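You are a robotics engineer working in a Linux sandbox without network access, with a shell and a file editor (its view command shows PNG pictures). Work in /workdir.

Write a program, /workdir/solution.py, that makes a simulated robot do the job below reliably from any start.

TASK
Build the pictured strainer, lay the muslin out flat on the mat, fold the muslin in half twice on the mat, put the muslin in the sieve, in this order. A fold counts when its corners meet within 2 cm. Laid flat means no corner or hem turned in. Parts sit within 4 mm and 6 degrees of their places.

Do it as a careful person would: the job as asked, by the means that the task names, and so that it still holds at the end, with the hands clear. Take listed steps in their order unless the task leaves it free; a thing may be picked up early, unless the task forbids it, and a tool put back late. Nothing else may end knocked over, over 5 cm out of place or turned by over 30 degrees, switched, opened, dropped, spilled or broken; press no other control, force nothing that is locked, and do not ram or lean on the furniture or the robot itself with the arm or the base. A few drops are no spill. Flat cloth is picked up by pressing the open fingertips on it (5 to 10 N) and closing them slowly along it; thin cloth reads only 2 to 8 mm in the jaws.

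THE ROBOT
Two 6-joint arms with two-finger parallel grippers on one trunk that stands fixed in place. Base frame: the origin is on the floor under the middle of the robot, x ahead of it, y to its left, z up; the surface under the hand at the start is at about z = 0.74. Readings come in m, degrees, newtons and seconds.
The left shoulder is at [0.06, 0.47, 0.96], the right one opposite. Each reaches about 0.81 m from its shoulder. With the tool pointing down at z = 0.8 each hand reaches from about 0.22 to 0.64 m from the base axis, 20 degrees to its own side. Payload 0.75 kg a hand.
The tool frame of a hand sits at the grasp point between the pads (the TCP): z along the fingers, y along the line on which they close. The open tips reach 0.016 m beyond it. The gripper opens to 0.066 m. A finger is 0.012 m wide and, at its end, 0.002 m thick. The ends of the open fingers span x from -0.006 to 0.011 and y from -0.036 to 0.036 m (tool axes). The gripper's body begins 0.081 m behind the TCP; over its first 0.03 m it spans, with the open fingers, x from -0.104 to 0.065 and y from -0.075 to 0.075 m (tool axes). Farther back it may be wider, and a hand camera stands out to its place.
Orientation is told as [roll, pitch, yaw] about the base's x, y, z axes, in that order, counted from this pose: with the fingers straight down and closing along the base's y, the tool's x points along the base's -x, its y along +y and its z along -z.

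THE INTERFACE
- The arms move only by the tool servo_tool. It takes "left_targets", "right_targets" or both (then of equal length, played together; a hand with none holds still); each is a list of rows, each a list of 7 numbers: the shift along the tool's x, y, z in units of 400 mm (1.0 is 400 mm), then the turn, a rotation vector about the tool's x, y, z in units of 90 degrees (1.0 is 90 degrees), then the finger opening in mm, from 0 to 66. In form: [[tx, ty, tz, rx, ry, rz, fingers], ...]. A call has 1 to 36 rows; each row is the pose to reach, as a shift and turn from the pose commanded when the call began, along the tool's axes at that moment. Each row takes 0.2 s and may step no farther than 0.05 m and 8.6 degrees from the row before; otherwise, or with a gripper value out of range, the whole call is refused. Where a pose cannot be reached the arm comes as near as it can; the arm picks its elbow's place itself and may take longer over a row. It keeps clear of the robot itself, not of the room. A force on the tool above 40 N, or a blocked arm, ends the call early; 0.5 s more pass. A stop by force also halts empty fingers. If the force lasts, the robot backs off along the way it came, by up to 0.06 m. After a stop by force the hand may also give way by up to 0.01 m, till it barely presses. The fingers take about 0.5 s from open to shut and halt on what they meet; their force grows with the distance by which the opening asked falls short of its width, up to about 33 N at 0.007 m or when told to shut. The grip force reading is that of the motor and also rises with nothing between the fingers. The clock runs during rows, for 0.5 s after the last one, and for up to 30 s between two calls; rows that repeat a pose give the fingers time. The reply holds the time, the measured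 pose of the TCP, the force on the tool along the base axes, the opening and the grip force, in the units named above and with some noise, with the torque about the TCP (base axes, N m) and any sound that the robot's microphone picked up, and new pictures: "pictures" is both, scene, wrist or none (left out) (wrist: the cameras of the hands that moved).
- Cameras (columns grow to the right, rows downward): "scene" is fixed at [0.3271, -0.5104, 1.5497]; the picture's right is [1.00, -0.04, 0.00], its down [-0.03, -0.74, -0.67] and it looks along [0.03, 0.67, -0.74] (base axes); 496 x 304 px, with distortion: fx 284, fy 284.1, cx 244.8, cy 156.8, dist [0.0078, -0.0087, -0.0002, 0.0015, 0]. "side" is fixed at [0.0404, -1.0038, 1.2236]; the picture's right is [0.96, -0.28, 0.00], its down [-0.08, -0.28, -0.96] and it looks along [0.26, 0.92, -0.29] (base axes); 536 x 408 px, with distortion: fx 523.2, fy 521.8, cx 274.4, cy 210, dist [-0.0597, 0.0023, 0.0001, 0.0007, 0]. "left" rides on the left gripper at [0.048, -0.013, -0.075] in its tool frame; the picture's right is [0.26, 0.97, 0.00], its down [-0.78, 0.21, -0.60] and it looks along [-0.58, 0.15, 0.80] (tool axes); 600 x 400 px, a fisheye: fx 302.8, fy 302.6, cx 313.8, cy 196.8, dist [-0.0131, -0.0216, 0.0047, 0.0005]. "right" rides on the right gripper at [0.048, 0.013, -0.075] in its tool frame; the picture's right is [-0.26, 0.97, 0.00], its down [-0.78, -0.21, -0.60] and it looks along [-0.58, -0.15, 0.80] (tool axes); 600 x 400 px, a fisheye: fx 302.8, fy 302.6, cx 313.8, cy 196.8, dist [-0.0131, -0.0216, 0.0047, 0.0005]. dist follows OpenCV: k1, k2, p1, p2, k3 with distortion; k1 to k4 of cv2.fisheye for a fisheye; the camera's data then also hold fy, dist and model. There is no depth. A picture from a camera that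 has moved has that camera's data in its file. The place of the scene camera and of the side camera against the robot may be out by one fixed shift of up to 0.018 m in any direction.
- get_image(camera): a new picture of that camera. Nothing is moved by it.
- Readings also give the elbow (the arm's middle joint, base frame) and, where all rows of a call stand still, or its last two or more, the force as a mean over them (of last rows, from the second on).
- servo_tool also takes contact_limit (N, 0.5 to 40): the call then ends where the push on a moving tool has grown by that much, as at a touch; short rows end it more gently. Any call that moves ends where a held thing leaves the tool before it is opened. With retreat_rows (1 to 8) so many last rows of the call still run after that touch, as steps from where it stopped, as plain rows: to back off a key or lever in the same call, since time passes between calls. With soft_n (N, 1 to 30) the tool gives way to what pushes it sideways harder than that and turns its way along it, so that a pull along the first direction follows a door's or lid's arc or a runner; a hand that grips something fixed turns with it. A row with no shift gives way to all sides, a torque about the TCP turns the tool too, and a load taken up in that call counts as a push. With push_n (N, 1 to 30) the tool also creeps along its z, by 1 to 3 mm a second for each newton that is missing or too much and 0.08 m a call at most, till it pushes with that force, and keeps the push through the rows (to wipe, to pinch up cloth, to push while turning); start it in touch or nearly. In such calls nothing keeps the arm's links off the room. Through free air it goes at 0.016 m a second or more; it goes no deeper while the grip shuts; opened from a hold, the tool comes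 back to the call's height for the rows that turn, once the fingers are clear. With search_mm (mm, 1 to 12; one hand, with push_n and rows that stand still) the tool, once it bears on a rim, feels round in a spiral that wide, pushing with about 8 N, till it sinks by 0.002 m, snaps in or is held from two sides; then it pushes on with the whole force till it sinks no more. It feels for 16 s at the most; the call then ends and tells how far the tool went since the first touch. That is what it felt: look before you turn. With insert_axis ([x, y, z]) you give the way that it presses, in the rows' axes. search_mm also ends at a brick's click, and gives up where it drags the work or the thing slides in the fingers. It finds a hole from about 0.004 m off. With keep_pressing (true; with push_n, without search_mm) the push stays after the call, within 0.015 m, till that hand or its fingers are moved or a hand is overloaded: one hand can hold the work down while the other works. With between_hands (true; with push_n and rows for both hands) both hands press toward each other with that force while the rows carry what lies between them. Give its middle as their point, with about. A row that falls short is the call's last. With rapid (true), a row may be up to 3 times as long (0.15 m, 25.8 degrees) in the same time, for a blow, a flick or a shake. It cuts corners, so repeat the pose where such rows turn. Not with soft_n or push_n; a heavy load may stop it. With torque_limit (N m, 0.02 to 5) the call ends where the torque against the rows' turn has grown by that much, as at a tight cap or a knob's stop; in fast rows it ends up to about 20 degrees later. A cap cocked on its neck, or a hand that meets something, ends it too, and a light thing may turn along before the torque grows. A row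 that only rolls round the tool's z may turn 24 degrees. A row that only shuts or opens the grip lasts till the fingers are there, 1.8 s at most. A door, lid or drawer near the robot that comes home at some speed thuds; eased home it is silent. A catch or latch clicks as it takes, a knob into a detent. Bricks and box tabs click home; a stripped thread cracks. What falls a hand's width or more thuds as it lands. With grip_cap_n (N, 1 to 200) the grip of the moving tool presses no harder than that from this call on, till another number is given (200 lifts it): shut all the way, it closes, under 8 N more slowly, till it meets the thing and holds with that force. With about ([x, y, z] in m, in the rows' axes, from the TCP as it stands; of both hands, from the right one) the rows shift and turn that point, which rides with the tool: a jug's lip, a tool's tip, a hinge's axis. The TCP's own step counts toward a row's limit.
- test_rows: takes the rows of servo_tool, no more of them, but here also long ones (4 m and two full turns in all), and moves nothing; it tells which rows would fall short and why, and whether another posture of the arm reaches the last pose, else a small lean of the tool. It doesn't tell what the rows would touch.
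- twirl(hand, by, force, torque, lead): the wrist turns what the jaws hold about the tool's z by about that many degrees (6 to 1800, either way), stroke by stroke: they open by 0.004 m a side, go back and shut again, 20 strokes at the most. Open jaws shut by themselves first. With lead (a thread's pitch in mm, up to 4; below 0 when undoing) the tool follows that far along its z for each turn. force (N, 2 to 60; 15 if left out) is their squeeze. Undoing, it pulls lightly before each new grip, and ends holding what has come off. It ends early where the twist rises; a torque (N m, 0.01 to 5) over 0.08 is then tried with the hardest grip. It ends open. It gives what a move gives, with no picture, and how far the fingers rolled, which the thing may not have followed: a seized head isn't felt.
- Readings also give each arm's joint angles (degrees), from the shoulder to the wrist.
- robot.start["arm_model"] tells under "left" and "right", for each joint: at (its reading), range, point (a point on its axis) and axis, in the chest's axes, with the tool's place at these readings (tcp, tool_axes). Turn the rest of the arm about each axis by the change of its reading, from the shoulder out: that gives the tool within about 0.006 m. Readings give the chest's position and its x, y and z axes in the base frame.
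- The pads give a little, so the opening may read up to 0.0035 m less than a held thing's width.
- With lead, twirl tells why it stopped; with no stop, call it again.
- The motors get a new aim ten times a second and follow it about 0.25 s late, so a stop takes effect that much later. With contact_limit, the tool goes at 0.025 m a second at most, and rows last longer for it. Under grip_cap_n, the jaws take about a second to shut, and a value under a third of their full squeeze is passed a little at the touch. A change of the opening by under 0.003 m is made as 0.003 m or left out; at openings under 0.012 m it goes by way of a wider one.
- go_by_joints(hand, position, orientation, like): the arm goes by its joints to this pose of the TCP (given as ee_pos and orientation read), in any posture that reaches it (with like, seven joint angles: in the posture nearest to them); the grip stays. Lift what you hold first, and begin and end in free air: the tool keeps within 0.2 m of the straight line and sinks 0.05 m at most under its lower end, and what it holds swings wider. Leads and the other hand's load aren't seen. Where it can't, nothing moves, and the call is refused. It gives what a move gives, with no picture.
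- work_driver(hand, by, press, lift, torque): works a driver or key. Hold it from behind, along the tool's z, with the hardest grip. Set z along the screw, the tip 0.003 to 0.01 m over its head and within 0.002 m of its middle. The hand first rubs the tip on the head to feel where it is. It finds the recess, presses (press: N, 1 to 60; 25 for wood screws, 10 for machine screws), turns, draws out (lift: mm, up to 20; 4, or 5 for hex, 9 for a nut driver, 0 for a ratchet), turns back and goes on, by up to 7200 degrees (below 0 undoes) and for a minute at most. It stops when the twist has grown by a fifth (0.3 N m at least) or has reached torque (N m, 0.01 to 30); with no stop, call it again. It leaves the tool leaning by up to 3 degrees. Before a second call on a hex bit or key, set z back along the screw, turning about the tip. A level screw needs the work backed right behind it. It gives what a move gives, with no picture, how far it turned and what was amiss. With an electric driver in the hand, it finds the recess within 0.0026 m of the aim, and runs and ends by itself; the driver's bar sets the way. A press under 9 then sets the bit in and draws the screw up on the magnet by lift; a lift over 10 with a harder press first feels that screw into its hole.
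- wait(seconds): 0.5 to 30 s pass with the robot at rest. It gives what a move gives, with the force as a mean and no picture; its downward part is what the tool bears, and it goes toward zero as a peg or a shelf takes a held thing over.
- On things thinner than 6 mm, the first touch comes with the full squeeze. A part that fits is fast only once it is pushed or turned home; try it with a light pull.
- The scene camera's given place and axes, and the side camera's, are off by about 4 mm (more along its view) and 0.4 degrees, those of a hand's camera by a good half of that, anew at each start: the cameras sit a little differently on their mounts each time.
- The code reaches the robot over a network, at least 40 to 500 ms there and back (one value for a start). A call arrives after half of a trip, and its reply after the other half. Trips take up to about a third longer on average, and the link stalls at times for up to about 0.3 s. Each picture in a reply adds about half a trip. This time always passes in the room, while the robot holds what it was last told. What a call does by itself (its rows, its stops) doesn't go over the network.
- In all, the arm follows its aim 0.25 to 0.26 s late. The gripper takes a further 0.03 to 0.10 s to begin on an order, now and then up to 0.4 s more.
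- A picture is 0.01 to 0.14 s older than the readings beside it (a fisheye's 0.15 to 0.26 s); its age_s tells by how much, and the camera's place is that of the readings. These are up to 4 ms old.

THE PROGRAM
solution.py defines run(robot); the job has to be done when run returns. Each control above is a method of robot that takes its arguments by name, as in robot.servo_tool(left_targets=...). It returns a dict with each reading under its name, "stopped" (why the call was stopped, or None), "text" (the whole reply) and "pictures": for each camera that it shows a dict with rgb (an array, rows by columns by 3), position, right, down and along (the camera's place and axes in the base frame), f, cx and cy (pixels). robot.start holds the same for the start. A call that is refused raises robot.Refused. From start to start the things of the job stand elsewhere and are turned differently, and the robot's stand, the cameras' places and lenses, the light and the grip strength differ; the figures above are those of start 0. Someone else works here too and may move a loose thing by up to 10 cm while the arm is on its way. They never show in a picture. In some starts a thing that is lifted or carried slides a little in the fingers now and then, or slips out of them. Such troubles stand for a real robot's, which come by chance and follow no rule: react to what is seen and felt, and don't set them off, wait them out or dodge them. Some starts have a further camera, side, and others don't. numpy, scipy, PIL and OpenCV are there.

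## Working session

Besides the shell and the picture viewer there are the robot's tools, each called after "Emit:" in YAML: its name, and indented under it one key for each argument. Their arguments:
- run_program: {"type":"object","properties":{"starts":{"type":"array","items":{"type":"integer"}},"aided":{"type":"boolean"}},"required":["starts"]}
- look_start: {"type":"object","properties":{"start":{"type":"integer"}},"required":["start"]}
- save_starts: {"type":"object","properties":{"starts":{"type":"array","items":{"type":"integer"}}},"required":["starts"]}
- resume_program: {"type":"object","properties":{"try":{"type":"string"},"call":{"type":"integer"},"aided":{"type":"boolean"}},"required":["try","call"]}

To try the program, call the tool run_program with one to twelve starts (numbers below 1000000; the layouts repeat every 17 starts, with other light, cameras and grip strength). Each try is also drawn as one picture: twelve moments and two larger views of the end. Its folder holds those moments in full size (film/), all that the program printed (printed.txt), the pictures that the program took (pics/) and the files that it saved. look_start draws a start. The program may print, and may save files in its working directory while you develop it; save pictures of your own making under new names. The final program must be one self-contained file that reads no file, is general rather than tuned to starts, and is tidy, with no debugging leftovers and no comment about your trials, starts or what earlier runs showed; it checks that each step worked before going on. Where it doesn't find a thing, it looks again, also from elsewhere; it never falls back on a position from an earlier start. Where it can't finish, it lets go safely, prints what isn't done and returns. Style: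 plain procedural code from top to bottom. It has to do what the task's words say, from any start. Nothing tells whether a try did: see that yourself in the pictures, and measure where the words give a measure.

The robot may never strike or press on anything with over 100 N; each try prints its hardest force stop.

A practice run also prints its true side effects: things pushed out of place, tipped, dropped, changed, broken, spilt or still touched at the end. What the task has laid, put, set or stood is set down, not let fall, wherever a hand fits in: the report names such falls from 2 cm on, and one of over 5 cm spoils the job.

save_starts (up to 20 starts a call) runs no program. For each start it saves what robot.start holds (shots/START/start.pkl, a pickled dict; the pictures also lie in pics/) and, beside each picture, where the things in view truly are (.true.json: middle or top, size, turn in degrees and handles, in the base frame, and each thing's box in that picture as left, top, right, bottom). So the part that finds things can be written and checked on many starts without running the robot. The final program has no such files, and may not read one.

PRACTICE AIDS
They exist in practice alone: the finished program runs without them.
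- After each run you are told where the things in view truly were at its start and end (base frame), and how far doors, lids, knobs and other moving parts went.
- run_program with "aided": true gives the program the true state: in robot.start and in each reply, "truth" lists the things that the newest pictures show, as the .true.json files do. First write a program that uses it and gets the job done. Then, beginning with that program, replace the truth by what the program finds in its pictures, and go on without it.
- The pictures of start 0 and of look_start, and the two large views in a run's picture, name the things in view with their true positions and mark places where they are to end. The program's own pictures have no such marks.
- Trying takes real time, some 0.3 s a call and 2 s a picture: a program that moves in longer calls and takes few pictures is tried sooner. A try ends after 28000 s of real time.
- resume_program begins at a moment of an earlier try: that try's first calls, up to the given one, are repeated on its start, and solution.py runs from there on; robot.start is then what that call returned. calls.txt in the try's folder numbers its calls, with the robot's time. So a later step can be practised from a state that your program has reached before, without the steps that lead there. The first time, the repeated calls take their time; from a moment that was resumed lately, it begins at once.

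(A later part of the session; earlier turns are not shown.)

```bash
cd /workdir; cat src/55_build.py
```

```text
# ---------------------------------------------------------------- building the strainer

HELD_DOUBT = spread([0.0015, 0.001, 0.002], np.radians([2.0, 2.0, 1.5]))
SLIPS = [np.r_[0, 0, slide, np.radians(turn), 0] for slide in (0.0, 0.006, 0.012)
         for turn in ((0, 0), (5, 0), (-5, 0), (11, 0), (-11, 0), (0, 6), (0, -6), (0, 13), (0, -13))]

# Where the fingertips meet on a part (how far out and down, how far they lean in, at how many places round it),
# how wide it is there, and how far the fingers open (mm). The hopper is taken across its lip and the plate's edge.
GRIPS = {"dish": {"out": 0.0375, "down": 0.01, "lean": 0.0, "places": 12, "width": 0.003, "open": 26.0},
         "can": {"out": 0.0265, "down": 0.018, "lean": 0.0, "places": 12, "width": 0.003, "open": 26.0},
         "hopper": {"out": 0.1043, "down": 0.0032, "lean": 0.28, "places": 2, "width": 0.0306, "open": 46.0},
         "sieve": {"out": 0.0835, "down": 0.02, "lean": 0.0, "places": 4, "width": 0.009, "open": 30.0},
         **dict.fromkeys(POSTS, {"width": 0.018, "open": 38.0})}


def grasps_of(w, name):
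    """The left tool's poses that grip a part where it stands, each with a cost."""
    place, grip = place_of(w, name), GRIPS[name]
    if name in POSTS:
        way = outward(w, "left", place[:3, 3]) - yaw_of(place)
        return [(place @ pose(R, -UP * 0.011 - R @ [0.003, 0, 0]), 4 * lean) for lean in (0.0, 0.12, 0.24, 0.36)
                for R in (tool_axes(way + turn, -lean) for turn in np.arange(-1.2, 1.3, 0.3))]
    return [(place @ at_tip(rot(heading(angle + np.pi / 2) * grip["lean"]) @ tool_axes(angle + flip),
                            grip["out"] * heading(angle) - UP * grip["down"]), -10 * (place[2, :3] @ heading(angle)) * grip["out"])
            for angle in np.arange(grip["places"]) * 2 * np.pi / grip["places"] for flip in (-np.pi / 2, np.pi / 2)]


def finger_room(w, T, opening):
    """The least gap between the open fingers and what stands there."""
    tips = [[0.003, side * (opening / 2000 + out), z, radius] for side in (-1, 1)
            for out, z, radius in ((0.0, 0.008, 0.008), (0.004, -0.01, 0.013), (0.008, -0.035, 0.018))]
    return room_left(np.c_[apply(T, np.array(tips)[:, :3]), np.array(tips)[:, 3]], w["blocks"].values())


def seat_of(w, job, turn):
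    """Where a part belongs, turned by this much."""
    return place_of(w, job["on"]) @ upright(*job["at"], turn)


def choose_grasp(w, job):
    """The grip (the tool's pose in the part's frame) and the turn of the seat that suit both ends of the way."""
    name, options = job["part"], []
    place, period = place_of(w, name), THINGS[name]["period"]
    unturned = wrap(yaw_of(place) - yaw_of(place_of(w, job["on"])))
    for T, cost in grasps_of(w, name):
        if not (fits(w, "left", T, 0.002) and fits(w, "left", raised(T, 0.035), 0.002)):
            continue
        for turn in np.arange(-np.pi, np.pi, period) if period else unturned + np.array([0.0, 0.7, -0.7]):
            goal = seat_of(w, job, turn) @ inv(place) @ T
            ends = [split_turn(w["left"], end)[2] - outward(w, "left", end[:3, 3]) for end in (T, goal)]
            if fits(w, "left", goal, 0.002) and fits(w, "left", raised(goal, 0.04), 0.002):
                room = min(finger_room(w, T, GRIPS[name]["open"]), room_left(arm_balls(w, "left", T), w["blocks"].values()), 0.02)
                near = max(0.26 - np.linalg.norm(goal[:2, 3] - w["left"]["points"][1][:2]), 0)
                options.append((cost - 60 * room + 8 * near + 0.1 * (ends[0] ** 2 + ends[1] ** 2) + abs(wrap(turn - unturned))
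                                + 2 * (abs(ends[1] - ends[0]) > 2) + w["chance"].uniform(0, 0.1), inv(place) @ T, turn))
    if not options:
        raise GiveUp("no way to grip the " + name)
    return min(options, key=lambda option: option[0])[1:]


def last_view(w):
    pictures = w["reply"]["pictures"]
    return make_view(w, "left", pictures["left"]) if "left" in pictures else look(w, "left")


def take(w, name, grip):
    """Grip a part; give its pose in the tool's frame, or None if it was not there."""
    over = raised(place_of(w, name) @ grip, 0.03 + max(THINGS[name]["above"] - tip_of(grip)[2] - 0.015, 0))
    start = tool(w, "left")
    height = max(start[2, 3], over[2, 3] + 0.03)
    travel(w, {"left": within_reach(w["left"], raised(over, min(height - over[2, 3], 0.06)))}, {"left": [over]},
           grip=GRIPS[name]["open"], learn=True, pictures="wrist")
    loosen(w, name, 0.001, 0.005)
    if not spot(w, last_view(w), name, share=0.48):
        return None
    w["blocks"].pop(name)
    goal = place_of(w, name) @ grip
    move(w, "left", raised(goal, over[2, 3] - goal[2, 3] - 0.012), goal, step=0.012, learn=True)
    settle(w, "left", goal, 0.0012, TIP, 2)
    print("at grasp", miss_of(w, "left", goal, TIP) * 1e3, w["left"]["force"])  # DEV
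    held = inv(tool(w, "left")) @ place_of(w, name)
    if np.linalg.norm(miss_of(w, "left", goal, TIP)) < 0.005:
        set_grips(w, ["left"], 0.0)
        print("gripped", w["left"]["opening"], w["reply"]["left_grasp_force"])  # DEV
        if holds(w, name):
            return held
    release(w, name)
    note_block(w, name)
    return None


def holds(w, name):
    """Whether the opening is what the part's wall or shaft gives."""
    width = GRIPS[name]["width"]
    return max(width - 0.0045, 0.0002) < w["left"]["opening"] < width + 0.004


def release(w, name):
    """Open the fingers and lift them clear."""
    T = tool(w, "left")
    set_grips(w, ["left"], min(GRIPS[name]["open"], 1000 * w["left"]["opening"] + 16))
    for _ in range(3):
        if move(w, "left", raised(T, 0.03), within_reach(w["left"], raised(T, 0.06)), step=0.02):
            break
    regain_aims(w, ["left"])


def pose_in_hand(w, view, name, gripped):
    """Fit the held part's pose in the tool's frame, trying slides and tilts if it is not as it was gripped."""
    shape, to_camera, options = THINGS[name]["shape"], inv(mount(w, "left")), [(0.0, gripped)]
    for slip in SLIPS:
        held = pose(p=TIP / 2) @ from6(slip) @ pose(p=-TIP / 2) @ gripped
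        doubt = motions(held) @ HELD_DOUBT @ motions(held).T
        fit = fit_outline(view, to_camera @ held, shape, doubt, reaches_for(view, to_camera @ held, doubt, shape))
        if fit["share"] > (0.7 if slip.any() else 0.45) and fit["hits"] > 15:
            options.append((fit["share"] * fit["hits"] / (1.4 if slip.any() else 1.0), inv(to_camera) @ fit["pose"]))
        if not slip.any(): first = fit  # DEV
        if fit["share"] > (0.9 if slip.any() else 0.75):
            break
    print("in hand", name, first["hits"], round(first["share"], 2), round(max(o[0] for o in options), 1), (to6(max(options, key=lambda option: option[0])[1] @ inv(gripped)) * [1e3, 1e3, 1e3, 57.3, 57.3, 57.3]).round(1), w["left"]["opening"])  # DEV
    return max(options, key=lambda option: option[0])[1]


def footprint(name, place, step=0.01):
    return apply(place, rectangle(*THINGS[name]["half"], 0, ANY, step)[:, :3])


def way_over(w, name, start, seat):
    """The part's poses that lift it clear of the others and bring it over its seat."""
    thing = THINGS[name]
    lifted = raised(start, (0.07 if name == "hopper" else 0.025) + max(thing["half"]) * np.sin(tilt_of(start)))
    taller = [block for block in w["blocks"].values() if block[0][2, 3] > lifted[2, 3] - thing["below"]]
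    asides = [shifted(levelled(lifted), 0.02 * (k > 0) * heading(k * np.pi / 4)) for k in range(9)]
    aside = max(asides, key=lambda T: min([0.02] + [beyond_block(block, footprint(name, T)).min() for block in taller]))
    swept = np.vstack([footprint(name, between(aside, seat, share)) for share in np.linspace(0, 1, 25)])
    tops = [block[0][2, 3] for block in w["blocks"].values() if beyond_block(block, swept).min() < 0.02]
    height = max(max(tops + [TABLE]) + 0.016 + thing["below"], lifted[2, 3], seat[2, 3] + 0.025)
    return [lifted, raised(aside, min(0.01, height - aside[2, 3])), *(raised(T, height - T[2, 3]) for T in (aside, seat))]


def hide_held(w, view, name, held):
    thing = THINGS[name]
    half_x, half_y = thing["half"]
    plan = np.array([[x, y, 0] for x in (-half_x, half_x) for y in (-half_y, half_y)])
    plan = plan if thing["period"] else circle([0, 0, 0], 1.05 * half_x, ANY, 10)[:, :3]
    lowest = plan * (0.1 if name == "hopper" else 1) - UP * thing["below"]
    hide(view, apply(inv(mount(w, "left")) @ held, np.vstack([plan + UP * thing["above"], lowest])))


def aim_afresh(w, job, gripped):
    """From the last picture, measure the part in the hand and what it goes on; give the part's pose in the tool's frame."""
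    view = last_view(w)
    held = pose_in_hand(w, view, job["part"], gripped)
    hide_held(w, view, job["part"], held)
    loosen(w, job["on"], 0.001, 0.003)
    job["seen"] = bool(spot(w, view, job["on"], share=0.55, hits=20)) or job["seen"]
    return held


def lower_in(w, job, goal, foot):
    """Lower the part from just above its seat until it rests; tell whether it sank in."""
    entry = raised(goal, job["depth"] + 0.005)
    move(w, "left", entry, step=0.006, learn=True)
    settle(w, "left", entry, 0.0006, foot)
    print("at entry", miss_of(w, "left", entry, foot) * 1e3, w["left"]["force"])  # DEV
    free = w["left"]["force"][2]
    for height in (job["depth"] / 2 - 0.001, -0.002) if job["depth"] else (-0.001,):
        move(w, "left", raised(goal, height), step=0.003)
        print("lowered", round(height * 1e3), miss_of(w, "left", goal, foot) * 1e3, w["left"]["force"])  # DEV
        if height > 0 and (w["left"]["force"][2] > free + 5 or miss_of(w, "left", goal, foot)[2] > height + 0.0035):
            return False
    return miss_of(w, "left", goal, foot)[2] < max(job["depth"] / 2, 0.004)


def move_holding(w, name, *goals, **options):
    """Move the held part; tell whether it is still in the hand."""
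    for _ in range(3):
        if move(w, "left", *goals, **options) or not holds(w, name):
            break
        regain_aims(w, ["left"])
        goals = goals[-2:]
    return holds(w, name)


def put_back(w, name, route):
    """Take the held part back along its route, and set it down where it came from."""
    regain_aims(w, ["left"])
    if move_holding(w, name, *route[:0:-1], step=0.025) and move_holding(w, name, raised(route[0], 0.001), step=0.005):
        release(w, name)
        note_block(w, name)


def bring(w, job, gripped, turn):
    """Carry the held part to its seat and set it down; tell whether it was let go there."""
    name, origin = job["part"], tool(w, "left")
    route = [within_reach(w["left"], T @ inv(gripped)) for T in way_over(w, name, origin @ gripped, seat_of(w, job, turn))]
    if not (move_holding(w, name, route[0], step=0.01) and move_holding(w, name, *route[1:], step=0.03, pictures="wrist")):
        return False
    part_state(w, name, "over", gripped)  # DEV
    job["seen"] = bool(THINGS[name]["period"])
    held = aim_afresh(w, job, gripped)
    part_state(w, name, "measured", held)  # DEV
    for attempt in range(6):
        near = raised(seat_of(w, job, turn) @ inv(held), job["depth"] + 0.011)
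        if not move_holding(w, name, near, step=0.015, learn=True, pictures="wrist"):
            return False
        held = aim_afresh(w, job, gripped)
        part_state(w, name, "near", held)  # DEV
        goal = shifted(seat_of(w, job, turn) @ inv(held), 0.0015 * (attempt > 1) * heading(1.6 * attempt))
        if not job["seen"]:
            break
        if (lower_in(w, job, goal, apply(held, [0, 0, -0.1 if name in POSTS else 0])) or not job["depth"]) and holds(w, name):
            assume(w, name, upright(*(tool(w, "left") @ held)[:3, 3], yaw_of(seat_of(w, job, turn))), 0.002, 0.003, 0.02, 0.03)
            release(w, name)
            return True
        regain_aims(w, ["left"])
    if holds(w, name):
        put_back(w, name, [origin @ gripped @ inv(held), *route])
        recheck(w, job["on"])
    return False


def sits(w, job):
    """Whether a picture shows the part in its seat."""
    name, thing = job["part"], THINGS[job["part"]]
    note_block(w, name)
    middle = place_of(w, "base")[:3, 3] + UP * (place_of(w, name)[2, 3] - THINGS["base"]["top"] - 0.02)
    turn = split_turn(w["left"], tool(w, "left"))[2] - outward(w, "left", middle)
    seen = False
    for own in ([turn] if thing["period"] else [None, turn]) + [turn - np.sign(turn) * 1.2]:
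        view = look(w, "left") if own is None else view_of(w, middle, own, 0.3 if thing["period"] else 0.24, 0.5)
        loosen(w, job["on"], 0.001, 0.003)
        spot(w, view, job["on"], share=0.55)
        if spot(w, view, name, share=0.55):
            seen, off = True, inv(seat_of(w, job, 0.0)) @ place_of(w, name)
            print("off seat", name, off[:3, 3] * 1e3, np.degrees([wrap(yaw_of(off), thing["period"] or 7), tilt_of(off)]))  # DEV
            part_state(w, name, "set")  # DEV
            if (np.linalg.norm(off[:2, 3]) < 0.0032 and abs(off[2, 3]) < 0.003 and tilt_of(off) < (0.03 if thing["period"] else 0.07)
                    and (not thing["period"] or abs(wrap(yaw_of(off), thing["period"])) < 0.07)):
                return True
    if not seen:
        find_again(w, name)
    return False


def fit_part(w, job):
    """Pick a part up, set it in its seat and check it, several times if need be."""
    name = job["part"]
    for _ in range(5):
        w["blocks"].pop(name, None)
        grip, turn = choose_grasp(w, job)
        note_block(w, name)
        print("PART", name, np.degrees(turn).round(), np.degrees(split_turn(w["left"], place_of(w, name) @ grip)).round(), grip[:3, 3])  # DEV
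        gripped = take(w, name, grip)
        if gripped is not None and bring(w, job, gripped, turn):
            if sits(w, job):
                return
            continue
        if name not in w["blocks"]:
            assume(w, name, upright(*(tool(w, "left") @ gripped)[:2, 3], THINGS[name]["below"] + TABLE + 0.006))
        regain_aims(w, ["left"])
        rise(w, ["left"], 0.04)
        find_again(w, name)
    raise GiveUp("the %s does not sit in its place" % name)


def build_strainer(w):
    """Fit the parts in the leaflet's order; a job tells the part, what it goes on and where, and how deep it sinks in."""
    fit_part(w, {"part": "dish", "on": "base", "at": (0, 0, 0.012), "depth": 0.012})
    dish = apply(inv(place_of(w, "base")), place_of(w, "dish")[:3, 3])
    fit_part(w, {"part": "can", "on": "base", "at": (dish[0] / 2, dish[1] / 2, 0.044), "depth": 0.0})
    posts = sorted(POSTS, key=lambda name: place_of(w, name)[0, 3])
    holes = sorted(HOLES, key=lambda hole: apply(place_of(w, "base"), hole)[:2] @ [1.0, 0.1])
    for name, hole in zip(posts, holes):
        fit_part(w, {"part": name, "on": "base", "at": hole + UP * 0.1, "depth": 0.011})
    fit_part(w, {"part": "hopper", "on": "base", "at": (0, 0, 0.104), "depth": 0.011})
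    fit_part(w, {"part": "sieve", "on": "hopper", "at": (0, 0, 0.034), "depth": 0.008})
```

```bash
cd /workdir; cat src/30_vision.py src/35_filter.py
```

```text
# ---------------------------------------------------------------- cameras

FINGER = np.array([[0.009, 0, 0.014], [0.009, 0.002, 0.014], [-0.004, 0, 0.016], [-0.004, 0.002, 0.016],
                   [0.021, 0.022, -0.041], [0.019, 0, -0.041], [-0.014, 0, -0.058], [-0.012, 0, -0.068],
                   [-0.012, 0.022, -0.068], [0.02, 0.022, -0.068]])
KNUCKLE = np.array([[0.0155 + 0.014 * np.cos(a), y, -0.055 + 0.014 * np.sin(a)]
                    for a in np.arange(12) * np.pi / 6 for y in (0, 0.024)]
                   + [[x, y, -0.072] for x in (-0.01, 0.026) for y in (0, 0.03)])


def project(view, points):
    """Pixels of points given in the frame of a fisheye camera."""
    radius = np.hypot(points[..., 0], points[..., 1]) + 1e-12
    angle, k = np.minimum(np.arctan2(radius, points[..., 2]), 1.5), view["dist"]
    square = angle * angle
    scale = angle * (1 + square * (k[0] + square * (k[1] + square * (k[2] + square * k[3])))) / radius
    return np.stack([view["f"] * scale * points[..., 0] + view["cx"],
                     view["fy"] * scale * points[..., 1] + view["cy"]], -1)


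def pixels(view, points):
    """Pixels of points given in the base frame."""
    return project(view, apply(inv(view["camera"]), points))


def sight_lines(view, uv):
    """Directions, in the base frame, in which pixels look."""
    x, y = (uv[..., 0] - view["cx"]) / view["f"], (uv[..., 1] - view["cy"]) / view["fy"]
    radius, k = np.hypot(x, y) + 1e-12, view["dist"]
    angle = radius
    for _ in range(6):
        angle = radius / (1 + k[0] * angle ** 2 + k[1] * angle ** 4 + k[2] * angle ** 6 + k[3] * angle ** 8)
    local = np.stack([np.sin(angle) * x / radius, np.sin(angle) * y / radius, np.cos(angle)], -1)
    return local @ view["camera"][:3, :3].T


def sample(image, uv, how=cv2.INTER_LINEAR):
    uv = uv.astype(np.float32)
    return cv2.remap(image, uv[..., 0], uv[..., 1], how)


def disc(radius):
    return cv2.getStructuringElement(cv2.MORPH_ELLIPSE, (2 * radius + 1, 2 * radius + 1))


def hide(view, points, margin=3):
    """Mark the convex body with these corners (camera frame) as blocking the view."""
    i, j = np.triu_indices(len(points), 1)
    dense = np.vstack([points[i] + (points[j] - points[i]) * share for share in np.linspace(0, 1, 7)])
    dense = dense[dense[:, 2] > 0.1 * np.linalg.norm(dense, axis=1)]
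    if len(dense) > 2:
        blocked = np.zeros_like(view["free"])
        cv2.fillConvexPoly(blocked, cv2.convexHull(project(view, dense).astype(np.int32)), 1)
        view["free"][cv2.dilate(blocked, disc(margin)) > 0] = 0


def mount(w, hand, state=None):
    """The pose of a hand's camera in its tool frame."""
    return w[hand]["mount"] @ from6(arm_errors(w, hand, state)[1])


def camera_pose(w, view, state=None):
    return tool(w, view["hand"], view["q"], state) @ mount(w, view["hand"], state)


def make_view(w, hand, picture):
    """A hand camera's picture with its pose and the mask of what the fingers leave free."""
    view = dict(picture, hand=hand, q=w[hand]["q"], opening=w[hand]["opening"])
    view["smooth"] = cv2.GaussianBlur(picture["rgb"].astype(np.float32), (0, 0), 0.7)
    rows, columns = np.indices(picture["rgb"].shape[:2])
    view["free"] = (np.hypot(columns - view["cx"], rows - view["cy"]) < view["f"]).astype(np.uint8)
    other = HANDS[1 - HANDS.index(hand)]
    view["camera"], view["other arm"] = camera_pose(w, view), arm_balls(w, other, tool(w, other))
    for side in (-1, 1):
        for body in (FINGER, KNUCKLE):
            hide(view, apply(inv(mount(w, hand)), (body + [0, view["opening"] / 2, 0]) * [1, side, 1]), 5)
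    return view


def look(w, hand):
    return make_view(w, hand, w["robot"].get_image(camera=hand)["pictures"][hand])


# ---------------------------------------------------------------- outlines
# An outline is an array of rows: a point, the tangent there (counter-clockwise round the thing,
# as the camera sees it), and the way in which the colour changes outward (zero for any way).

ANY, BRIGHTER = np.zeros(3), np.ones(3) / 3 ** 0.5
BLUER = np.array([-1.0, 0.0, 1.0]) / 2 ** 0.5
GREENER = np.array([-1.0, 2.0, -1.0]) / 6 ** 0.5


def line(a, b, colour, step=0.005):
    a, b = np.asarray(a, float), np.asarray(b, float)
    count = max(int(np.linalg.norm(b - a) / step), 2)
    share = (np.arange(count)[:, None] + 0.5) / count
    return np.c_[a + share * (b - a), np.tile(unit(b - a), (count, 1)), np.tile(colour, (count, 1))]


def circle(middle, radius, colour, count=24):
    angle = (np.arange(count) + 0.5) * 2 * np.pi / count
    out = np.c_[np.cos(angle), np.sin(angle), np.zeros(count)]
    return np.c_[np.asarray(middle) + radius * out, np.cross(UP, out), np.tile(colour, (count, 1))]


def facing(outline, eye):
    """Which points of a level outline have their outer side turned to the eye."""
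    return (np.cross(outline[:, 3:6], UP) * (eye - outline[:, :3])).sum(1) > 0


def rectangle(half_x, half_y, z, colour, step=0.005):
    corners = np.array([[half_x, half_y, z], [-half_x, half_y, z], [-half_x, -half_y, z], [half_x, -half_y, z]])
    return np.vstack([line(corners[k - 1], corners[k], colour, step) for k in range(4)])


def silhouette(top, height, eye):
    """The outline of an upright solid with this top edge: its foot on the near side, its top on the far."""
    outline = top.copy()
    outline[facing(top, eye), 2] -= height
    return outline


def flanks(radius, low, high, eye, colour, step=0.003):
    """The two straight edges of an upright cylinder's outline."""
    spread_angle = np.arccos(min(radius / np.hypot(eye[0], eye[1]), 1.0))
    right, left = (radius * heading(bearing(eye) + side * spread_angle) for side in (1, -1))
    return np.vstack([line(right + UP * low, right + UP * high, colour, step),
                      line(left + UP * high, left + UP * low, colour, step)])


def find_edges(view, T, outline, reach):
    """Look for each outline point's edge up to `reach` pixels across it; T puts the outline in the camera frame."""
    points = apply(T, outline[:, :3])
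    uv = project(view, points)
    along = unit(project(view, points + 1e-4 * outline[:, 3:6] @ T[:3, :3].T) - uv)
    out = along[:, ::-1] * [-1, 1]
    offsets = np.arange(-reach - 1, reach + 1.1, 0.5)
    grid = uv[:, None] + offsets[None, :, None] * out[:, None]
    profile = sum(sample(view["smooth"], grid + k * along[:, None], cv2.INTER_CUBIC) for k in (-1, 0, 1)) / 3
    free = sample(view["free"], grid, cv2.INTER_NEAREST) > 0
    change = profile[:, 2:] - profile[:, :-2]
    strength = np.where(outline[:, 6:].any(1)[:, None], (change * outline[:, None, 6:]).sum(2),
                        np.linalg.norm(change, axis=2))
    before, here, after = strength[:, :-2], strength[:, 1:-1], strength[:, 2:]
    offsets = offsets[2:-2]
    peaks = (here > before) & (here >= after) & (here > 3.0) & free[:, :-4] & free[:, 4:]
    score = np.sqrt(np.abs(here)) * peaks * np.exp(-0.5 * (offsets / reach) ** 2)
    best = np.arange(len(uv)), score.argmax(1)
    offset = offsets[best[1]] + 0.25 * (before - after)[best] / np.minimum((before - 2 * here + after)[best], -1e-6)
    seen = free[:, free.shape[1] // 2] & (points[:, 2] > 0)
    return uv + offset[:, None] * out, out, seen & (score[best] > 0), seen


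def fit_outline(view, guess, shape, doubt, reaches):
    """Fit a thing's pose in the camera frame to the picture's edges, given a guess and its covariance."""
    T, prior = guess, np.linalg.inv(doubt)
    information, error, seen = np.zeros((6, 6)), np.zeros(0), np.zeros(0)
    for reach in reaches:
        outline = shape(inv(T)[:3, 3])
        edge, out, found, seen = find_edges(view, T, outline, reach)

        def errors(trial):
            return ((project(view, apply(trial, outline[found, :3])) - edge[found]) * out[found]).sum(1)

        for _ in range(3):
            error = errors(T)
            J = np.stack([(errors(T @ from6(d * 1e-6)) - error) / 1e-6 for d in np.eye(6)], 1)
            weight = 1 / (1 + (error / (0.25 * reach)) ** 2) / (0.35 * reach) ** 2
            information = J.T @ (J * weight[:, None])
            T = T @ from6(-np.linalg.solve(information + prior, J.T @ (weight * error) + prior @ to6(inv(guess) @ T)))
        error = errors(T)
    hits = int((np.abs(error) < 0.8).sum())
    return {"pose": T, "information": information, "hits": hits, "share": hits / max(seen.sum(), 1)}


# ---------------------------------------------------------------- calibration
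# One Kalman filter holds, for each arm, its six joint errors, the error of its camera's mount
# and that of its height over the table, and for each rigid thing its place, its turn and its lean.

ARM_DOUBT = np.r_[np.radians([0.8, 0.8, 0.8, 2.0, 2.0, 2.0]), [0.003] * 3, np.radians([0.3] * 3), 0.008]
JITTER = spread([0.0004] * 3, np.radians([0.1] * 3))


def new_world(robot):
    start = robot.start
    w = {"robot": robot, "state": np.zeros(26), "doubt": spread(ARM_DOUBT, ARM_DOUBT), "slots": {}, "blocks": {},
         "chance": np.random.default_rng(0), "held_at": [], "doubled": False, "on_mat": False}
    for hand in HANDS:
        w[hand] = new_arm(start, hand)
    take_readings(w, start)
    for hand in HANDS:
        picture = start["pictures"][hand]
        left, _, right = np.linalg.svd(np.c_[picture["right"], picture["down"], picture["along"]])
        w[hand]["mount"] = inv(w[hand]["read"]) @ pose(left @ right, picture["position"])
        w[hand]["aim"] = w[hand]["read"]
    return w


def slot_of(w, name):
    return slice(w["slots"][name], w["slots"][name] + 6)


def place_of(w, name, state=None):
    x, y, z, yaw, *lean = (w["state"] if state is None else state)[slot_of(w, name)]
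    return pose(rot([*lean, 0.0]) @ rot(UP * yaw), (x, y, z))


def assume(w, name, T, across=0.015, height=0.0004, turn=0.1, tilt=0.0):
    """Start afresh with a thing at about this pose."""
    if name not in w["slots"]:
        w["slots"][name] = len(w["state"])
        w["state"], w["doubt"] = np.pad(w["state"], (0, 6)), np.pad(w["doubt"], (0, 6))
    own, lean = slot_of(w, name), lean_of(T[:3, 2])
    w["state"][own] = [*T[:3, 3], yaw_of(rot(-lean) @ T[:3, :3]), *lean[:2]]
    w["doubt"][own, :] = w["doubt"][:, own] = 0
    loosen(w, name, across, turn, height, tilt)


def loosen(w, name, across, turn, height=0.0, tilt=0.0):
    """Allow for a thing having been nudged."""
    w["doubt"][slot_of(w, name), slot_of(w, name)] += spread([across, across, height, turn, tilt, tilt])


def linearise(w, view, name, state):
    """A thing's expected pose in the camera frame, how it changes with the state, and its scatter from picture to picture."""
    def predict(trial):
        return inv(camera_pose(w, view, trial)) @ place_of(w, name, trial)

    T, J, first = predict(state), np.zeros((6, len(state))), 13 * HANDS.index(view["hand"])
    for k in np.r_[first:first + 13, slot_of(w, name)]:
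        J[:, k] = to6(inv(T) @ predict(state + 1e-6 * (np.arange(len(state)) == k))) / 1e-6
    G = motions(pose(p=(0, 0, 0.1)) @ mount(w, view["hand"], state) @ T)
    return T, J, G @ JITTER @ G.T


def motions(T):
    """How a pose changes, in its own axes, with small motions of the frame that it is given in."""
    return np.stack([to6(inv(T) @ from6(d * 1e-6) @ T) / 1e-6 for d in np.eye(6)], 1)


def reaches_for(view, T, doubt, shape):
    """Search widths in pixels, from what the doubt allows down to a fine one."""
    points = shape(inv(T)[:3, 3])[::7, :3]
    root = np.linalg.cholesky(doubt + 1e-14 * np.eye(6))
    shifts = [project(view, apply(T @ from6(column), points)) - project(view, apply(T, points)) for column in root.T]
    width = 2.5 * np.median(np.sqrt(sum((shift ** 2).sum(1) for shift in shifts)))
    return [reach for reach in (18, 12, 8, 5) if reach < 1.5 * width] + [4, 3, 2, 2]


def absorb(w, view, name, fit):
    """Update the filter with a fitted pose, unless it is too far from what was expected."""
    state = w["state"].copy()
    for _ in range(3):
        T, J, scatter = linearise(w, view, name, state)
        weight = fit["information"] @ np.linalg.inv(np.eye(6) + scatter @ fit["information"])
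        weight = weight @ np.linalg.inv(np.eye(6) + J @ w["doubt"] @ J.T @ weight)
        surprise = to6(inv(T) @ fit["pose"]) + J @ (state - w["state"])
        gain = w["doubt"] @ J.T @ weight
        state = w["state"] + gain @ surprise
    fit["surprise"] = float(surprise @ weight @ surprise)
    if fit["surprise"] > 45:
        return False
    doubt = w["doubt"] - gain @ J @ w["doubt"]
    w["state"], w["doubt"] = state, (doubt + doubt.T) / 2
    view["camera"] = camera_pose(w, view)
    return True


def observe(w, view, name, shape, seen_at=None, share=0.62, hits=25):
    """Fit a thing where it is expected in the view, or roughly seen, and learn from it; give the fit if it was there."""
    guess, J, scatter = linearise(w, view, name, w["state"])
    doubt = J @ w["doubt"] @ J.T + scatter
    guess = guess if seen_at is None else inv(view["camera"]) @ seen_at
    fit = fit_outline(view, guess, shape, doubt, reaches_for(view, guess, doubt, shape))
    good = fit["share"] >= share and fit["hits"] >= hits and absorb(w, view, name, fit)
    w["last_fit"] = fit  # DEV
    if not w.get("quiet"): print("observe", name, view["hand"], good, fit["hits"], round(fit["share"], 2), round(fit.get("surprise", -1), 1), w["state"][slot_of(w, name)])  # DEV
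    return fit if good else None
```

```bash
cd /workdir; cat src/40_space.py src/50_things.py src/52_find.py
```

```text
# ---------------------------------------------------------------- room to move

TIP = np.array([0.002, 0.0, 0.015])
HAND_BALLS = np.array([[0.003, 0, -0.015, 0.016], [0.003, -0.02, -0.05, 0.024], [0.003, 0.02, -0.05, 0.024],
                       [0, -0.052, -0.088, 0.028], [0, 0, -0.088, 0.03], [0, 0.052, -0.088, 0.028],
                       [0.045, 0, -0.086, 0.024], [-0.05, 0, -0.13, 0.026], [-0.092, 0, -0.122, 0.03],
                       [0, 0, -0.13, 0.042], [0, 0, -0.17, 0.04], [0, 0, -0.2, 0.04]])
PLATFORM = (upright(-0.122, 0.0, 0.84), 0.3, 0.6)


def at_tip(R, point):
    """The tool's pose with these axes and its fingertips at the point."""
    return pose(R, np.asarray(point, float) - R @ TIP)


def tip_of(T):
    return apply(T, TIP)


def outward(w, hand, point):
    return bearing(np.asarray(point) - w[hand]["points"][1])


def arm_balls(w, hand, T):
    """Balls (x, y, z, radius) that cover the hand at T and its forearm."""
    shoulder, wrist = w[hand]["points"][1], apply(T, [0, 0, -0.2])
    span = wrist - shoulder
    rise = np.sqrt(max(0.303 ** 2 - span @ span / 4, 0.0))
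    elbow = shoulder + span / 2 + rise * unit(UP - unit(span) * unit(span)[2])
    forearm = wrist + np.linspace(0.15, 1.0, 6)[:, None] * (elbow - wrist)
    return np.vstack([np.c_[apply(T, HAND_BALLS[:, :3]), HAND_BALLS[:, 3]], np.c_[forearm, np.full(6, 0.045)]])


def room_left(balls, blocks):
    """The least gap between the balls and upright blocks, each given as (pose of its top, half length, half width)."""
    gaps = [balls[3:, 2] - balls[3:, 3] - TABLE]
    for top, half_x, half_y in [*blocks, PLATFORM]:
        local = apply(inv(top), balls[:, :3])
        beyond = np.c_[np.abs(local[:, :2]) - [half_x, half_y], local[:, 2]]
        gaps.append(np.linalg.norm(np.maximum(beyond, 0), axis=1) - balls[:, 3])
    return min(gap.min() for gap in gaps)


def gap_between(a, b):
    return (np.linalg.norm(a[:, None, :3] - b[None, :, :3], axis=2) - a[:, None, 3] - b[None, :, 3]).min()


def fits(w, hand, T, margin=0.012):
    """Whether the arm can hold the tool at T with joints to spare, clear of what stands on the table."""
    if np.linalg.norm(apply(T, [0, 0, -0.2]) - w[hand]["points"][1]) > 0.585:
        return False
    return room_left(arm_balls(w, hand, T), w["blocks"].values()) > margin and reachable(w[hand], T)


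def hold_pose(w, hand, point, yaw, pitch=0.0, margin=0.012):
    """The pose that fits with the fingertips at the point, leaning least from this yaw and pitch; or None."""
    way = outward(w, hand, point)
    for lean in np.radians(np.arange(0, 66, 5)):
        for turn in (0.0, np.pi, 0.8, -0.8, 2.3, -2.3) if 0 < lean < 0.55 else (0.0,):
            T = at_tip(rot(heading(way + turn - np.pi / 2) * lean) @ tool_axes(yaw, pitch), point)
            if fits(w, hand, T, margin):
                return T
    return None


def watch_pose(w, hand, target, turn, distance, least=0.0, ahead=0.3):
    """A pose that fits, from which the hand's camera looks down on the target as steeply as it can."""
    way = outward(w, hand, target)
    in_tool = w[hand]["mount"][:3, 3] + distance * np.array([-np.sin(ahead), 0.0, np.cos(ahead)])
    for lean in np.arange(least, 1.1, 0.07):
        R = rot(heading(way - np.pi / 2) * lean) @ tool_axes(way + turn, ahead)
        T = pose(R, np.asarray(target, float) - R @ in_tool)
        if fits(w, hand, T, 0.03):
            return T
    return None


def park(w, hand):
    return pose(tool_axes(-SIDES[hand] * 1.3, -0.2), [0.32, SIDES[hand] * 0.33, 1.05])


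def clearance(w, poses):
    """The least gap that the hands, at these poses or where they are, leave to each other and to what stands there."""
    balls = [arm_balls(w, hand, poses[hand] if hand in poses else tool(w, hand)) for hand in HANDS]
    return min(gap_between(*balls), *(room_left(own, w["blocks"].values()) for own in balls))


def tightest(w, starts, route):
    paths, still = lay_path(w, starts, route, 0.04), {hand: tool(w, hand) for hand in HANDS}
    return min(clearance(w, {**still, **dict(zip(paths, poses))}) for poses in zip(*paths.values()))


def travel(w, goals, then=None, **options):
    """Take the hands to their goals through free air, by a detour if the straight way is too tight."""
    regain_aims(w, goals)
    starts = {hand: tool(w, hand) for hand in goals}
    enough, routes = min(0.02, clearance(w, goals) - 0.002, clearance(w, starts) - 0.002), []
    for aside, up in ((0, 0), (0.04, 0), (0, 0.06), (0.08, 0), (0.06, 0.08), (0.12, 0.04), (0, 0.16), (0.12, 0.16)):
        route = {hand: [shifted(T, [0, SIDES[hand] * aside, up]) for T in (starts[hand], goal) if aside or up] + [goal]
                 for hand, goal in goals.items()}
        routes.append((tightest(w, starts, route), route))
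        if routes[-1][0] >= enough:
            break
    route = max(routes, key=lambda pair: pair[0])[1]
    if max(r[0] for r in routes) < enough: print("TIGHT", max(r[0] for r in routes))  # DEV
    return move_hands(w, {hand: route[hand] + (then[hand] if then else []) for hand in goals}, **{"step": 0.042, **options})


def learn_touch(w, hand, height, doubt=0.0007):
    """Update the filter with the fingertips being at this height."""
    def tip_height(state):
        return tip_of(tool(w, hand, state=state))[2]

    J = np.array([tip_height(w["state"] + 1e-6 * d) - tip_height(w["state"]) for d in np.eye(len(w["state"]))]) / 1e-6
    gain = w["doubt"] @ J / (J @ w["doubt"] @ J + doubt ** 2)
    print("touch", hand, (tip_height(w["state"]) - height) * 1e3, np.sqrt(J @ w["doubt"] @ J) * 1e3)  # DEV
    w["state"] = w["state"] + gain * (height - tip_height(w["state"]))
    w["doubt"] = w["doubt"] - np.outer(gain, J @ w["doubt"])


def press(w, force, openings):
    """Bear down with this force where the tools are, while each hand's fingers take its openings."""
    aims = within_row_limits(w, {hand: [pressing_aim(w[hand], w[hand]["q"], force)] * len(own) for hand, own in openings.items()})
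    return play(w, aims, {hand: [own[0]] * (len(aims[hand]) - len(own)) + own for hand, own in openings.items()})


def watch(w, poses):
    """Go to these poses with open fingers and take a view from each."""
    if not travel(w, poses, grip=OPEN, pictures="wrist"):
        rise(w, poses, 0.06)
        travel(w, poses, grip=OPEN, pictures="wrist")
    pictures = w["reply"]["pictures"]
    return [make_view(w, hand, pictures[hand]) if hand in pictures else look(w, hand) for hand in poses]


def rise(w, hands, height, **options):
    return move_hands(w, {hand: [raised(tool(w, hand), height)] for hand in hands}, **options)


def touch_down(w, poses):
    """Lower the tools to these poses, and on by small steps until something holds them back."""
    goals = {hand: raised(T, -0.003) for hand, T in poses.items()}
    for _ in range(8):
        move_hands(w, {hand: [T] for hand, T in goals.items()}, step=0.005)
        print("down", *[(h, round(miss_of(w, h, T, TIP)[2] * 1e3, 1), w[h]["force"][2]) for h, T in goals.items()])  # DEV
        goals = {hand: raised(T, -0.004) for hand, T in goals.items() if miss_of(w, hand, T, TIP)[2] < 0.002}
        if not goals:
            break


def feel_height(w, spots, height):
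    """Touch a bare surface of known height with the shut fingertips, to learn where these are."""
    travel(w, {hand: raised(T, 0.07) for hand, T in spots.items()}, {hand: [raised(T, 0.018)] for hand, T in spots.items()},
           grip=0.0, learn=True)
    touch_down(w, {hand: raised(T, 0.009) for hand, T in spots.items()})
    press(w, 6.0, dict.fromkeys(spots, [0.0] * 2))
    for hand in spots:
        learn_touch(w, hand, height)
    rise(w, spots, 0.07)


# ---------------------------------------------------------------- the rigid things
# A thing's frame lies in the middle of its top; the hopper's on its plate, a post's on its upper shoulder.

MAT_TOP, MAT_HALF = 0.744, 0.15
HOLES = np.array([[x, y, 0.0] for x in (-0.106, 0.106) for y in (-0.06, 0.06)])
FUNNEL = 0.037
POSTS = ["post %d" % k for k in range(1, 5)]


def mat_shape(eye):
    return silhouette(rectangle(MAT_HALF, MAT_HALF, 0, BLUER, 0.01), 0.004, eye)


def base_shape(eye):
    return np.vstack([silhouette(rectangle(0.122, 0.085, 0, BLUER), 0.016, eye)]
                     + [circle(hole, 0.0065, BRIGHTER, 10) for hole in HOLES])


def dish_shape(_):
    return np.vstack([circle([0, 0, 0], 0.039, unit(np.array([-1, -1, 0.3])), 48), circle([0, 0, 0], 0.036, BRIGHTER, 48)])


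def can_shape(_):
    return np.vstack([circle([0, 0, 0], 0.028, ANY, 40), circle([0, 0, 0], 0.025, BRIGHTER, 40)])


def post_shape(eye):
    shoulder, foot = circle([0, 0, 0], 0.009, ANY, 36), circle([0, 0, -0.1], 0.009, ANY)
    root, tip = circle([0, 0, 0], 0.006, ANY), circle([0, 0, 0.011], 0.0045, ANY)
    return np.vstack([flanks(0.009, -0.098, -0.002, eye, ANY), flanks(0.006, 0.002, 0.009, eye, ANY, 0.002), tip,
                      shoulder[shoulder[:, :2] @ unit(eye[:2]) > -0.005], foot[facing(foot, eye)], root[facing(root, eye)]])


def hopper_shape(eye):
    plate = silhouette(rectangle(0.12, 0.096, 0, ANY), 0.003, eye)
    valleys = [line([0.012 * x, 0.012 * y, -FUNNEL * 0.062 / 0.066], [0.07 * x, 0.07 * y, -FUNNEL * 0.004 / 0.066], ANY, 0.008)
               for x in (-1, 1) for y in (-1, 1)]
    return np.vstack([plate[np.abs(plate[:, 0]) > 0.056], rectangle(0.074, 0.074, 0, ANY, 0.01), *valleys]
                     + [circle(hole, 0.007, ANY, 12) for hole in HOLES])


def sieve_shape(eye):
    inner = rectangle(0.079, 0.079, 0, GREENER)
    return np.vstack([silhouette(rectangle(0.088, 0.088, 0, -GREENER), 0.034, eye), inner[facing(inner, eye)]])


def described(shape, half, top, above, below, period, tint, leeway, rim=1.0):
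    """A thing's outline and half sizes, where its frame lies at the start, how far it reaches above and below that,
    after what turn it looks the same (0 if round), its tint with the leeway, and how wide a rim shows that tint."""
    return {"shape": shape, "half": half, "top": top, "above": above, "below": below, "period": period,
            "tint": np.array(tint), "leeway": np.array(leeway), "rim": rim}


THINGS = {
    "mat": described(mat_shape, (MAT_HALF, MAT_HALF), MAT_TOP, 0, 0.004, np.pi / 2, (0.19, -0.08, -0.55), (0.14, 0.12, 0.4)),
    "base": described(base_shape, (0.122, 0.085), 0.756, 0, 0.016, np.pi, (0.46, -0.3, -0.22), (0.17, 0.16, 0.45)),
    "dish": described(dish_shape, (0.039, 0.039), 0.772, 0, 0.024, 0, (0.38, -1.05, 0.0), (0.25, 0.5, 0.7)),
    "can": described(can_shape, (0.028, 0.028), 0.8, 0, 0.052, 0, (0.21, -0.12, -0.1), (0.11, 0.11, 0.7)),
    "hopper": described(hopper_shape, (0.12, 0.096), 0.808, 0.008, 0.056, np.pi, (0.21, -0.11, 0.15), (0.11, 0.11, 0.5)),
    "sieve": described(sieve_shape, (0.088, 0.088), 0.774, 0, 0.034, np.pi / 2, (-0.23, -0.38, -0.3), (0.25, 0.25, 0.9), 0.009),
    **dict.fromkeys(POSTS, described(post_shape, (0.009, 0.009), 0.86, 0.011, 0.111, 0, (0.38, -0.45, -0.1), (0.2, 0.3, 0.7)))}


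def tints(colour):
    """Log ratios of red and of blue to green, and the log of green."""
    logs = np.log(colour + 6.0)
    return np.stack([logs[..., 0] - logs[..., 1], logs[..., 2] - logs[..., 1], logs[..., 1]], -1)


def likeness(view, colour, thing):
    """From 0 to 1, how much colours in a view are like a thing's; tints count from that of the table."""
    if "table" not in view:
        table, seen = overhead(view, TABLE)
        own = tints(table[seen][::5]) if seen.any() else np.zeros((1, 3))
        blueness = own[:, 1] - own[:, 0]
        view["table"] = np.median(own[blueness >= np.percentile(blueness, 95) - 0.12], 0)
    off = (tints(colour) - view["table"] - thing["tint"]) / thing["leeway"]
    return 1 / (1 + (off ** 2).sum(-1) ** 3)


def stencil(thing, yaw, step):
    """Weights that sum to 1 over what shows the thing's tint, and to -1 over a band round it."""
    half = np.array(thing["half"])
    count = int((np.linalg.norm(half) + 0.014) / step)
    local = (np.stack(np.indices((2 * count + 1,) * 2), -1) - count) * step @ rot(UP * yaw)[:2, :2]
    beyond = (np.abs(local) - half).max(2) if thing["period"] else np.linalg.norm(local, axis=2) - half[0]
    inside, band = (beyond < 0) & (beyond > -thing["rim"]), (beyond > 0) & (beyond < 0.014)
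    return (inside / inside.sum() - band / band.sum()).astype(np.float32)


def match_tint(view, thing, z):
    """The poses at height z where the view shows a patch most like the thing, best first."""
    colour, seen = overhead(view, z)
    evidence = ((likeness(view, colour, thing) - 0.5) * seen)[::2, ::2].astype(np.float32)
    yaws = np.arange(0, max(thing["period"], 0.01), 0.07)
    scores = np.array([cv2.filter2D(evidence, -1, stencil(thing, yaw, 2 * CELL), borderType=cv2.BORDER_CONSTANT) for yaw in yaws])
    view["_scores"] = []  # DEV
    return [upright(*xy, z, yaws[scores[:, row, column].argmax()])
            for xy, row, column in peaks(scores.max(0), MAP_XY[::2, ::2], 0.25, 0.04, 2, view["_scores"])]


def peaks(scores, places, least, apart, count, log=[]):
    """The places of the highest scores, with their rows and columns."""
    scores, found = scores.copy(), []
    while len(found) < count and scores.max() > least:
        row, column = np.unravel_index(scores.argmax(), scores.shape)
        log.append(round(float(scores.max()), 2))  # DEV
        found.append((places[row, column], row, column))
        scores[np.linalg.norm(places - places[row, column], axis=2) < apart] = -1
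    return found


def match_posts(views, z):
    """The poses where these views agree best on an upright post with its shoulder at height z."""
    places, total, count = MAP_XY[:, MAP_XY.shape[1] // 2:], 0.0, 0.0
    for view in views:
        for depth in (-0.034, -0.024, 0.002, 0.008, 0.02, 0.04, 0.06, 0.08, 0.095, 0.118):
            axis = np.dstack([places, np.full(places.shape[:2], z - depth)])
            middle = pixels(view, axis)
            side = pixels(view, axis + 0.009 * unit(np.cross(UP, axis - view["camera"][:3, 3]))) - middle
            colours = [sample(view["smooth"], middle + share * side) for share in (-1.4, -0.6, 0.6, 1.4)]
            edges = [np.minimum(np.linalg.norm(colours[k] - colours[k + 1], axis=2) / 30, 1) for k in (0, 2)]
            wooden = np.minimum(*(likeness(view, colour, THINGS[POSTS[0]]) for colour in colours[1:3]))
            free = sample(view["free"], middle, cv2.INTER_NEAREST)
            total = total + (1.0 if 0 < depth < 0.1 else -1.0) * free * wooden * np.sqrt(edges[0] * edges[1])
            count = count + 0.7 * free
    views[0]["_scores"], views[0]["_map"] = [], total / (count + 7.0)  # DEV
    return [upright(*xy, z) for xy, _, _ in peaks(total / (count + 7.0), places, 0.2, 0.025, 7, views[0]["_scores"])]


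# ---------------------------------------------------------------- finding the rigid things

SURVEY = [((0.35, 0.40), 0.0), ((0.36, 0.64), 1.0), ((0.53, 0.62), 0.0), ((0.50, 0.56), -1.1), ((0.50, 0.40), 0.9),
          ((0.42, 0.10), 0.9), ((0.42, 0.12), -1.2)]
FARTHER = [((0.52, 0.70), 1.0), ((0.32, 0.74), -0.8), ((0.60, 0.45), 0.0), ((0.30, 0.50), 2.2), ((0.50, 0.22), 0.0)]
LANDMARKS = ("base", "hopper", "sieve", "mat")


def levelled(T):
    return pose(rot(-lean_of(T[:3, 2])) @ T[:3, :3], T[:3, 3])


def tilt_of(T):
    return np.linalg.norm(lean_of(T[:3, 2]))


def note_block(w, name, margin=0.0):
    thing, place = THINGS[name], place_of(w, name)
    if name != "mat":
        top = raised(levelled(place), thing["above"] + max(thing["half"]) * np.sin(tilt_of(place)))
        w["blocks"][name] = (top, *np.add(thing["half"], margin))


def beyond_block(block, points):
    """How far points lie outside a block, seen from above."""
    top, half_x, half_y = block
    return np.linalg.norm(np.maximum(np.abs(apply(inv(top), points)[..., :2]) - [half_x, half_y], 0), axis=-1)


def spot(w, view, name, seen_at=None, **limits):
    """Look for a thing where it is expected in the view; give the fit if it was there."""
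    thing = THINGS[name]
    clear = without_surroundings(w, view, place_of(w, name)[2, 3] + thing["above"] + 0.003, name)
    fit = observe(w, clear, name, thing["shape"], seen_at, **limits)
    view["camera"] = clear["camera"]
    if fit:
        note_block(w, name)
    return fit


def view_of(w, target, turn, distance=0.32, ahead=0.62, hand="left"):
    """Take a view of the target from the nearest of these turns that the arm can do."""
    for own in sorted(np.arange(-2.4, 2.5, 0.3), key=lambda own: abs(own - turn)):
        T = watch_pose(w, hand, target, own, distance, ahead=ahead)
        if T is not None:
            return watch(w, {hand: T})[0]
    return look(w, hand)


def learn_from_landmarks(w, view):
    """Find the large things by their tints and fit them, which also calibrates the arm."""
    for name in LANDMARKS:
        thing = THINGS[name]
        matches = match_tint(without_surroundings(w, view, np.inf), thing, thing["top"])
        known = name in w["found"]
        if matches and not known:
            assume(w, name, matches[0], 0.05, 0.001 if name == "hopper" else 0.0004, 0.2)
        if matches:
            place = place_of(w, name)
            rough = upright(*matches[0][:3, 3], yaw_of(place) + wrap(yaw_of(matches[0]) - yaw_of(place), thing["period"]))
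            if spot(w, view, name, rough, hits=25 if name == "mat" else 50):
                w["found"].add(name)
                continue
        if known and len(w["found"]) > 2 and np.trace(w["doubt"][:6, :6]) < 0.03 ** 2:
            spot(w, view, name)


def vacant(w, name, T):
    """Whether no other thing is known to be where this one might seem to be."""
    others, room = (POSTS, 0.011) if name in POSTS else (["sieve", "hopper"], 0.001) if name in ("dish", "can") else ([], 0)
    return all(beyond_block(w["blocks"][other], T[:3, 3]) > room for other in others if other != name and other in w["blocks"])


def locate(w, name, views, z, height=0.001, tilt=0.0):
    """Search these views for a thing at about height z, and take the pose that they confirm best; tell whether any did."""
    thing = THINGS[name]
    for view in views:
        view["camera"] = camera_pose(w, view)
    guesses = match_posts(views, z) if name in POSTS else [T for view in views for T in match_tint(view, thing, z)]
    guesses = [T for T in guesses if vacant(w, name, T)][:6]
    if tilt > 0.1:
        guesses += [pose(rot(0.3 * heading(k * np.pi / 3)) @ T[:3, :3], T[:3, 3]) for T in guesses[:3] for k in range(6)]
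    if name not in w["slots"]:
        assume(w, name, upright(0, 0, z))
    before, best = (w["state"], w["doubt"]), (0.0, None)
    w["quiet"] = True  # DEV
    for T in guesses:
        w["state"], w["doubt"] = before[0].copy(), before[1].copy()
        assume(w, name, T, 0.005, height, 0.05, tilt)
        seen = [fit for view in views if (fit := spot(w, view, name, share=0.68))]
        merit = sum(fit["hits"] * fit["share"] ** 2 for fit in seen) * (len(seen) > 1 and vacant(w, name, place_of(w, name)))
        best = max(best, (merit, (w["state"], w["doubt"])), key=lambda option: option[0])
        if merit > 0 and sum(fit["share"] > 0.85 for fit in seen) >= min(len(views), 3):
            break
    w["quiet"] = False  # DEV
    w["state"], w["doubt"] = best[1] or before
    print("locate", name, len(guesses), round(best[0]), w["state"][slot_of(w, name)])  # DEV
    w["blocks"].pop(name, None)
    if best[0] > 0:
        w["found"].add(name)
        note_block(w, name)
    return best[0] > 0


def survey(w):
    """Look over the table until the arm is calibrated and every rigid thing is found."""
    w["blocks"]["unknown"], w["found"], views = (upright(0.6, 0.4, 0.88), 0.4, 0.6), set(), []
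    travel(w, {"right": park(w, "right")})
    for (x, y), turn in SURVEY + FARTHER:
        views.append(view_of(w, [x, y, 0.78], turn))
        unknown = w["blocks"].pop("unknown")
        learn_from_landmarks(w, views[-1])
        if len(views) >= len(SURVEY):
            for name in (name for name in THINGS if name not in w["found"]):
                locate(w, name, views, THINGS[name]["top"])
            if len(w["found"]) == len(THINGS):
                w["blocks"]["stand"] = (raised(place_of(w, "hopper"), -0.004), 0.11, 0.095)
                return
        w["blocks"]["unknown"] = unknown
    raise GiveUp("cannot find: " + ", ".join(sorted(set(THINGS) - w["found"])))


def find_again(w, name):
    """Find a thing that is not where it was: look round its last place first, then all over the table."""
    last, views = place_of(w, name)[:3, 3], []
    doubts = (0.0004, 0.0) if name in ("base", "mat") else (0.008, 0.05 if name in POSTS else 0.15)
    nearby = [((last + 0.06 * heading(2.1 * k))[:2], turn) for k, turn in enumerate((0.7, -0.7, 1.8))]
    for (x, y), turn in nearby + SURVEY + FARTHER:
        note_block(w, name, 0.08)
        views.append(view_of(w, [x, y, last[2] - THINGS[name]["below"] / 2], turn))
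        if len(views) > 1 and locate(w, name, views[-4:], last[2], *doubts):
            return
    raise GiveUp("cannot find the %s again" % name)


def recheck(w, name, distance=0.32):
    """Make sure that a thing is still where it was, or find it again."""
    for turn in (0.6, -0.6):
        view = view_of(w, place_of(w, name)[:3, 3], turn, distance)
        loosen(w, name, 0.003, 0.015)
        if spot(w, view, name, share=0.55):
            return
    find_again(w, name)
```

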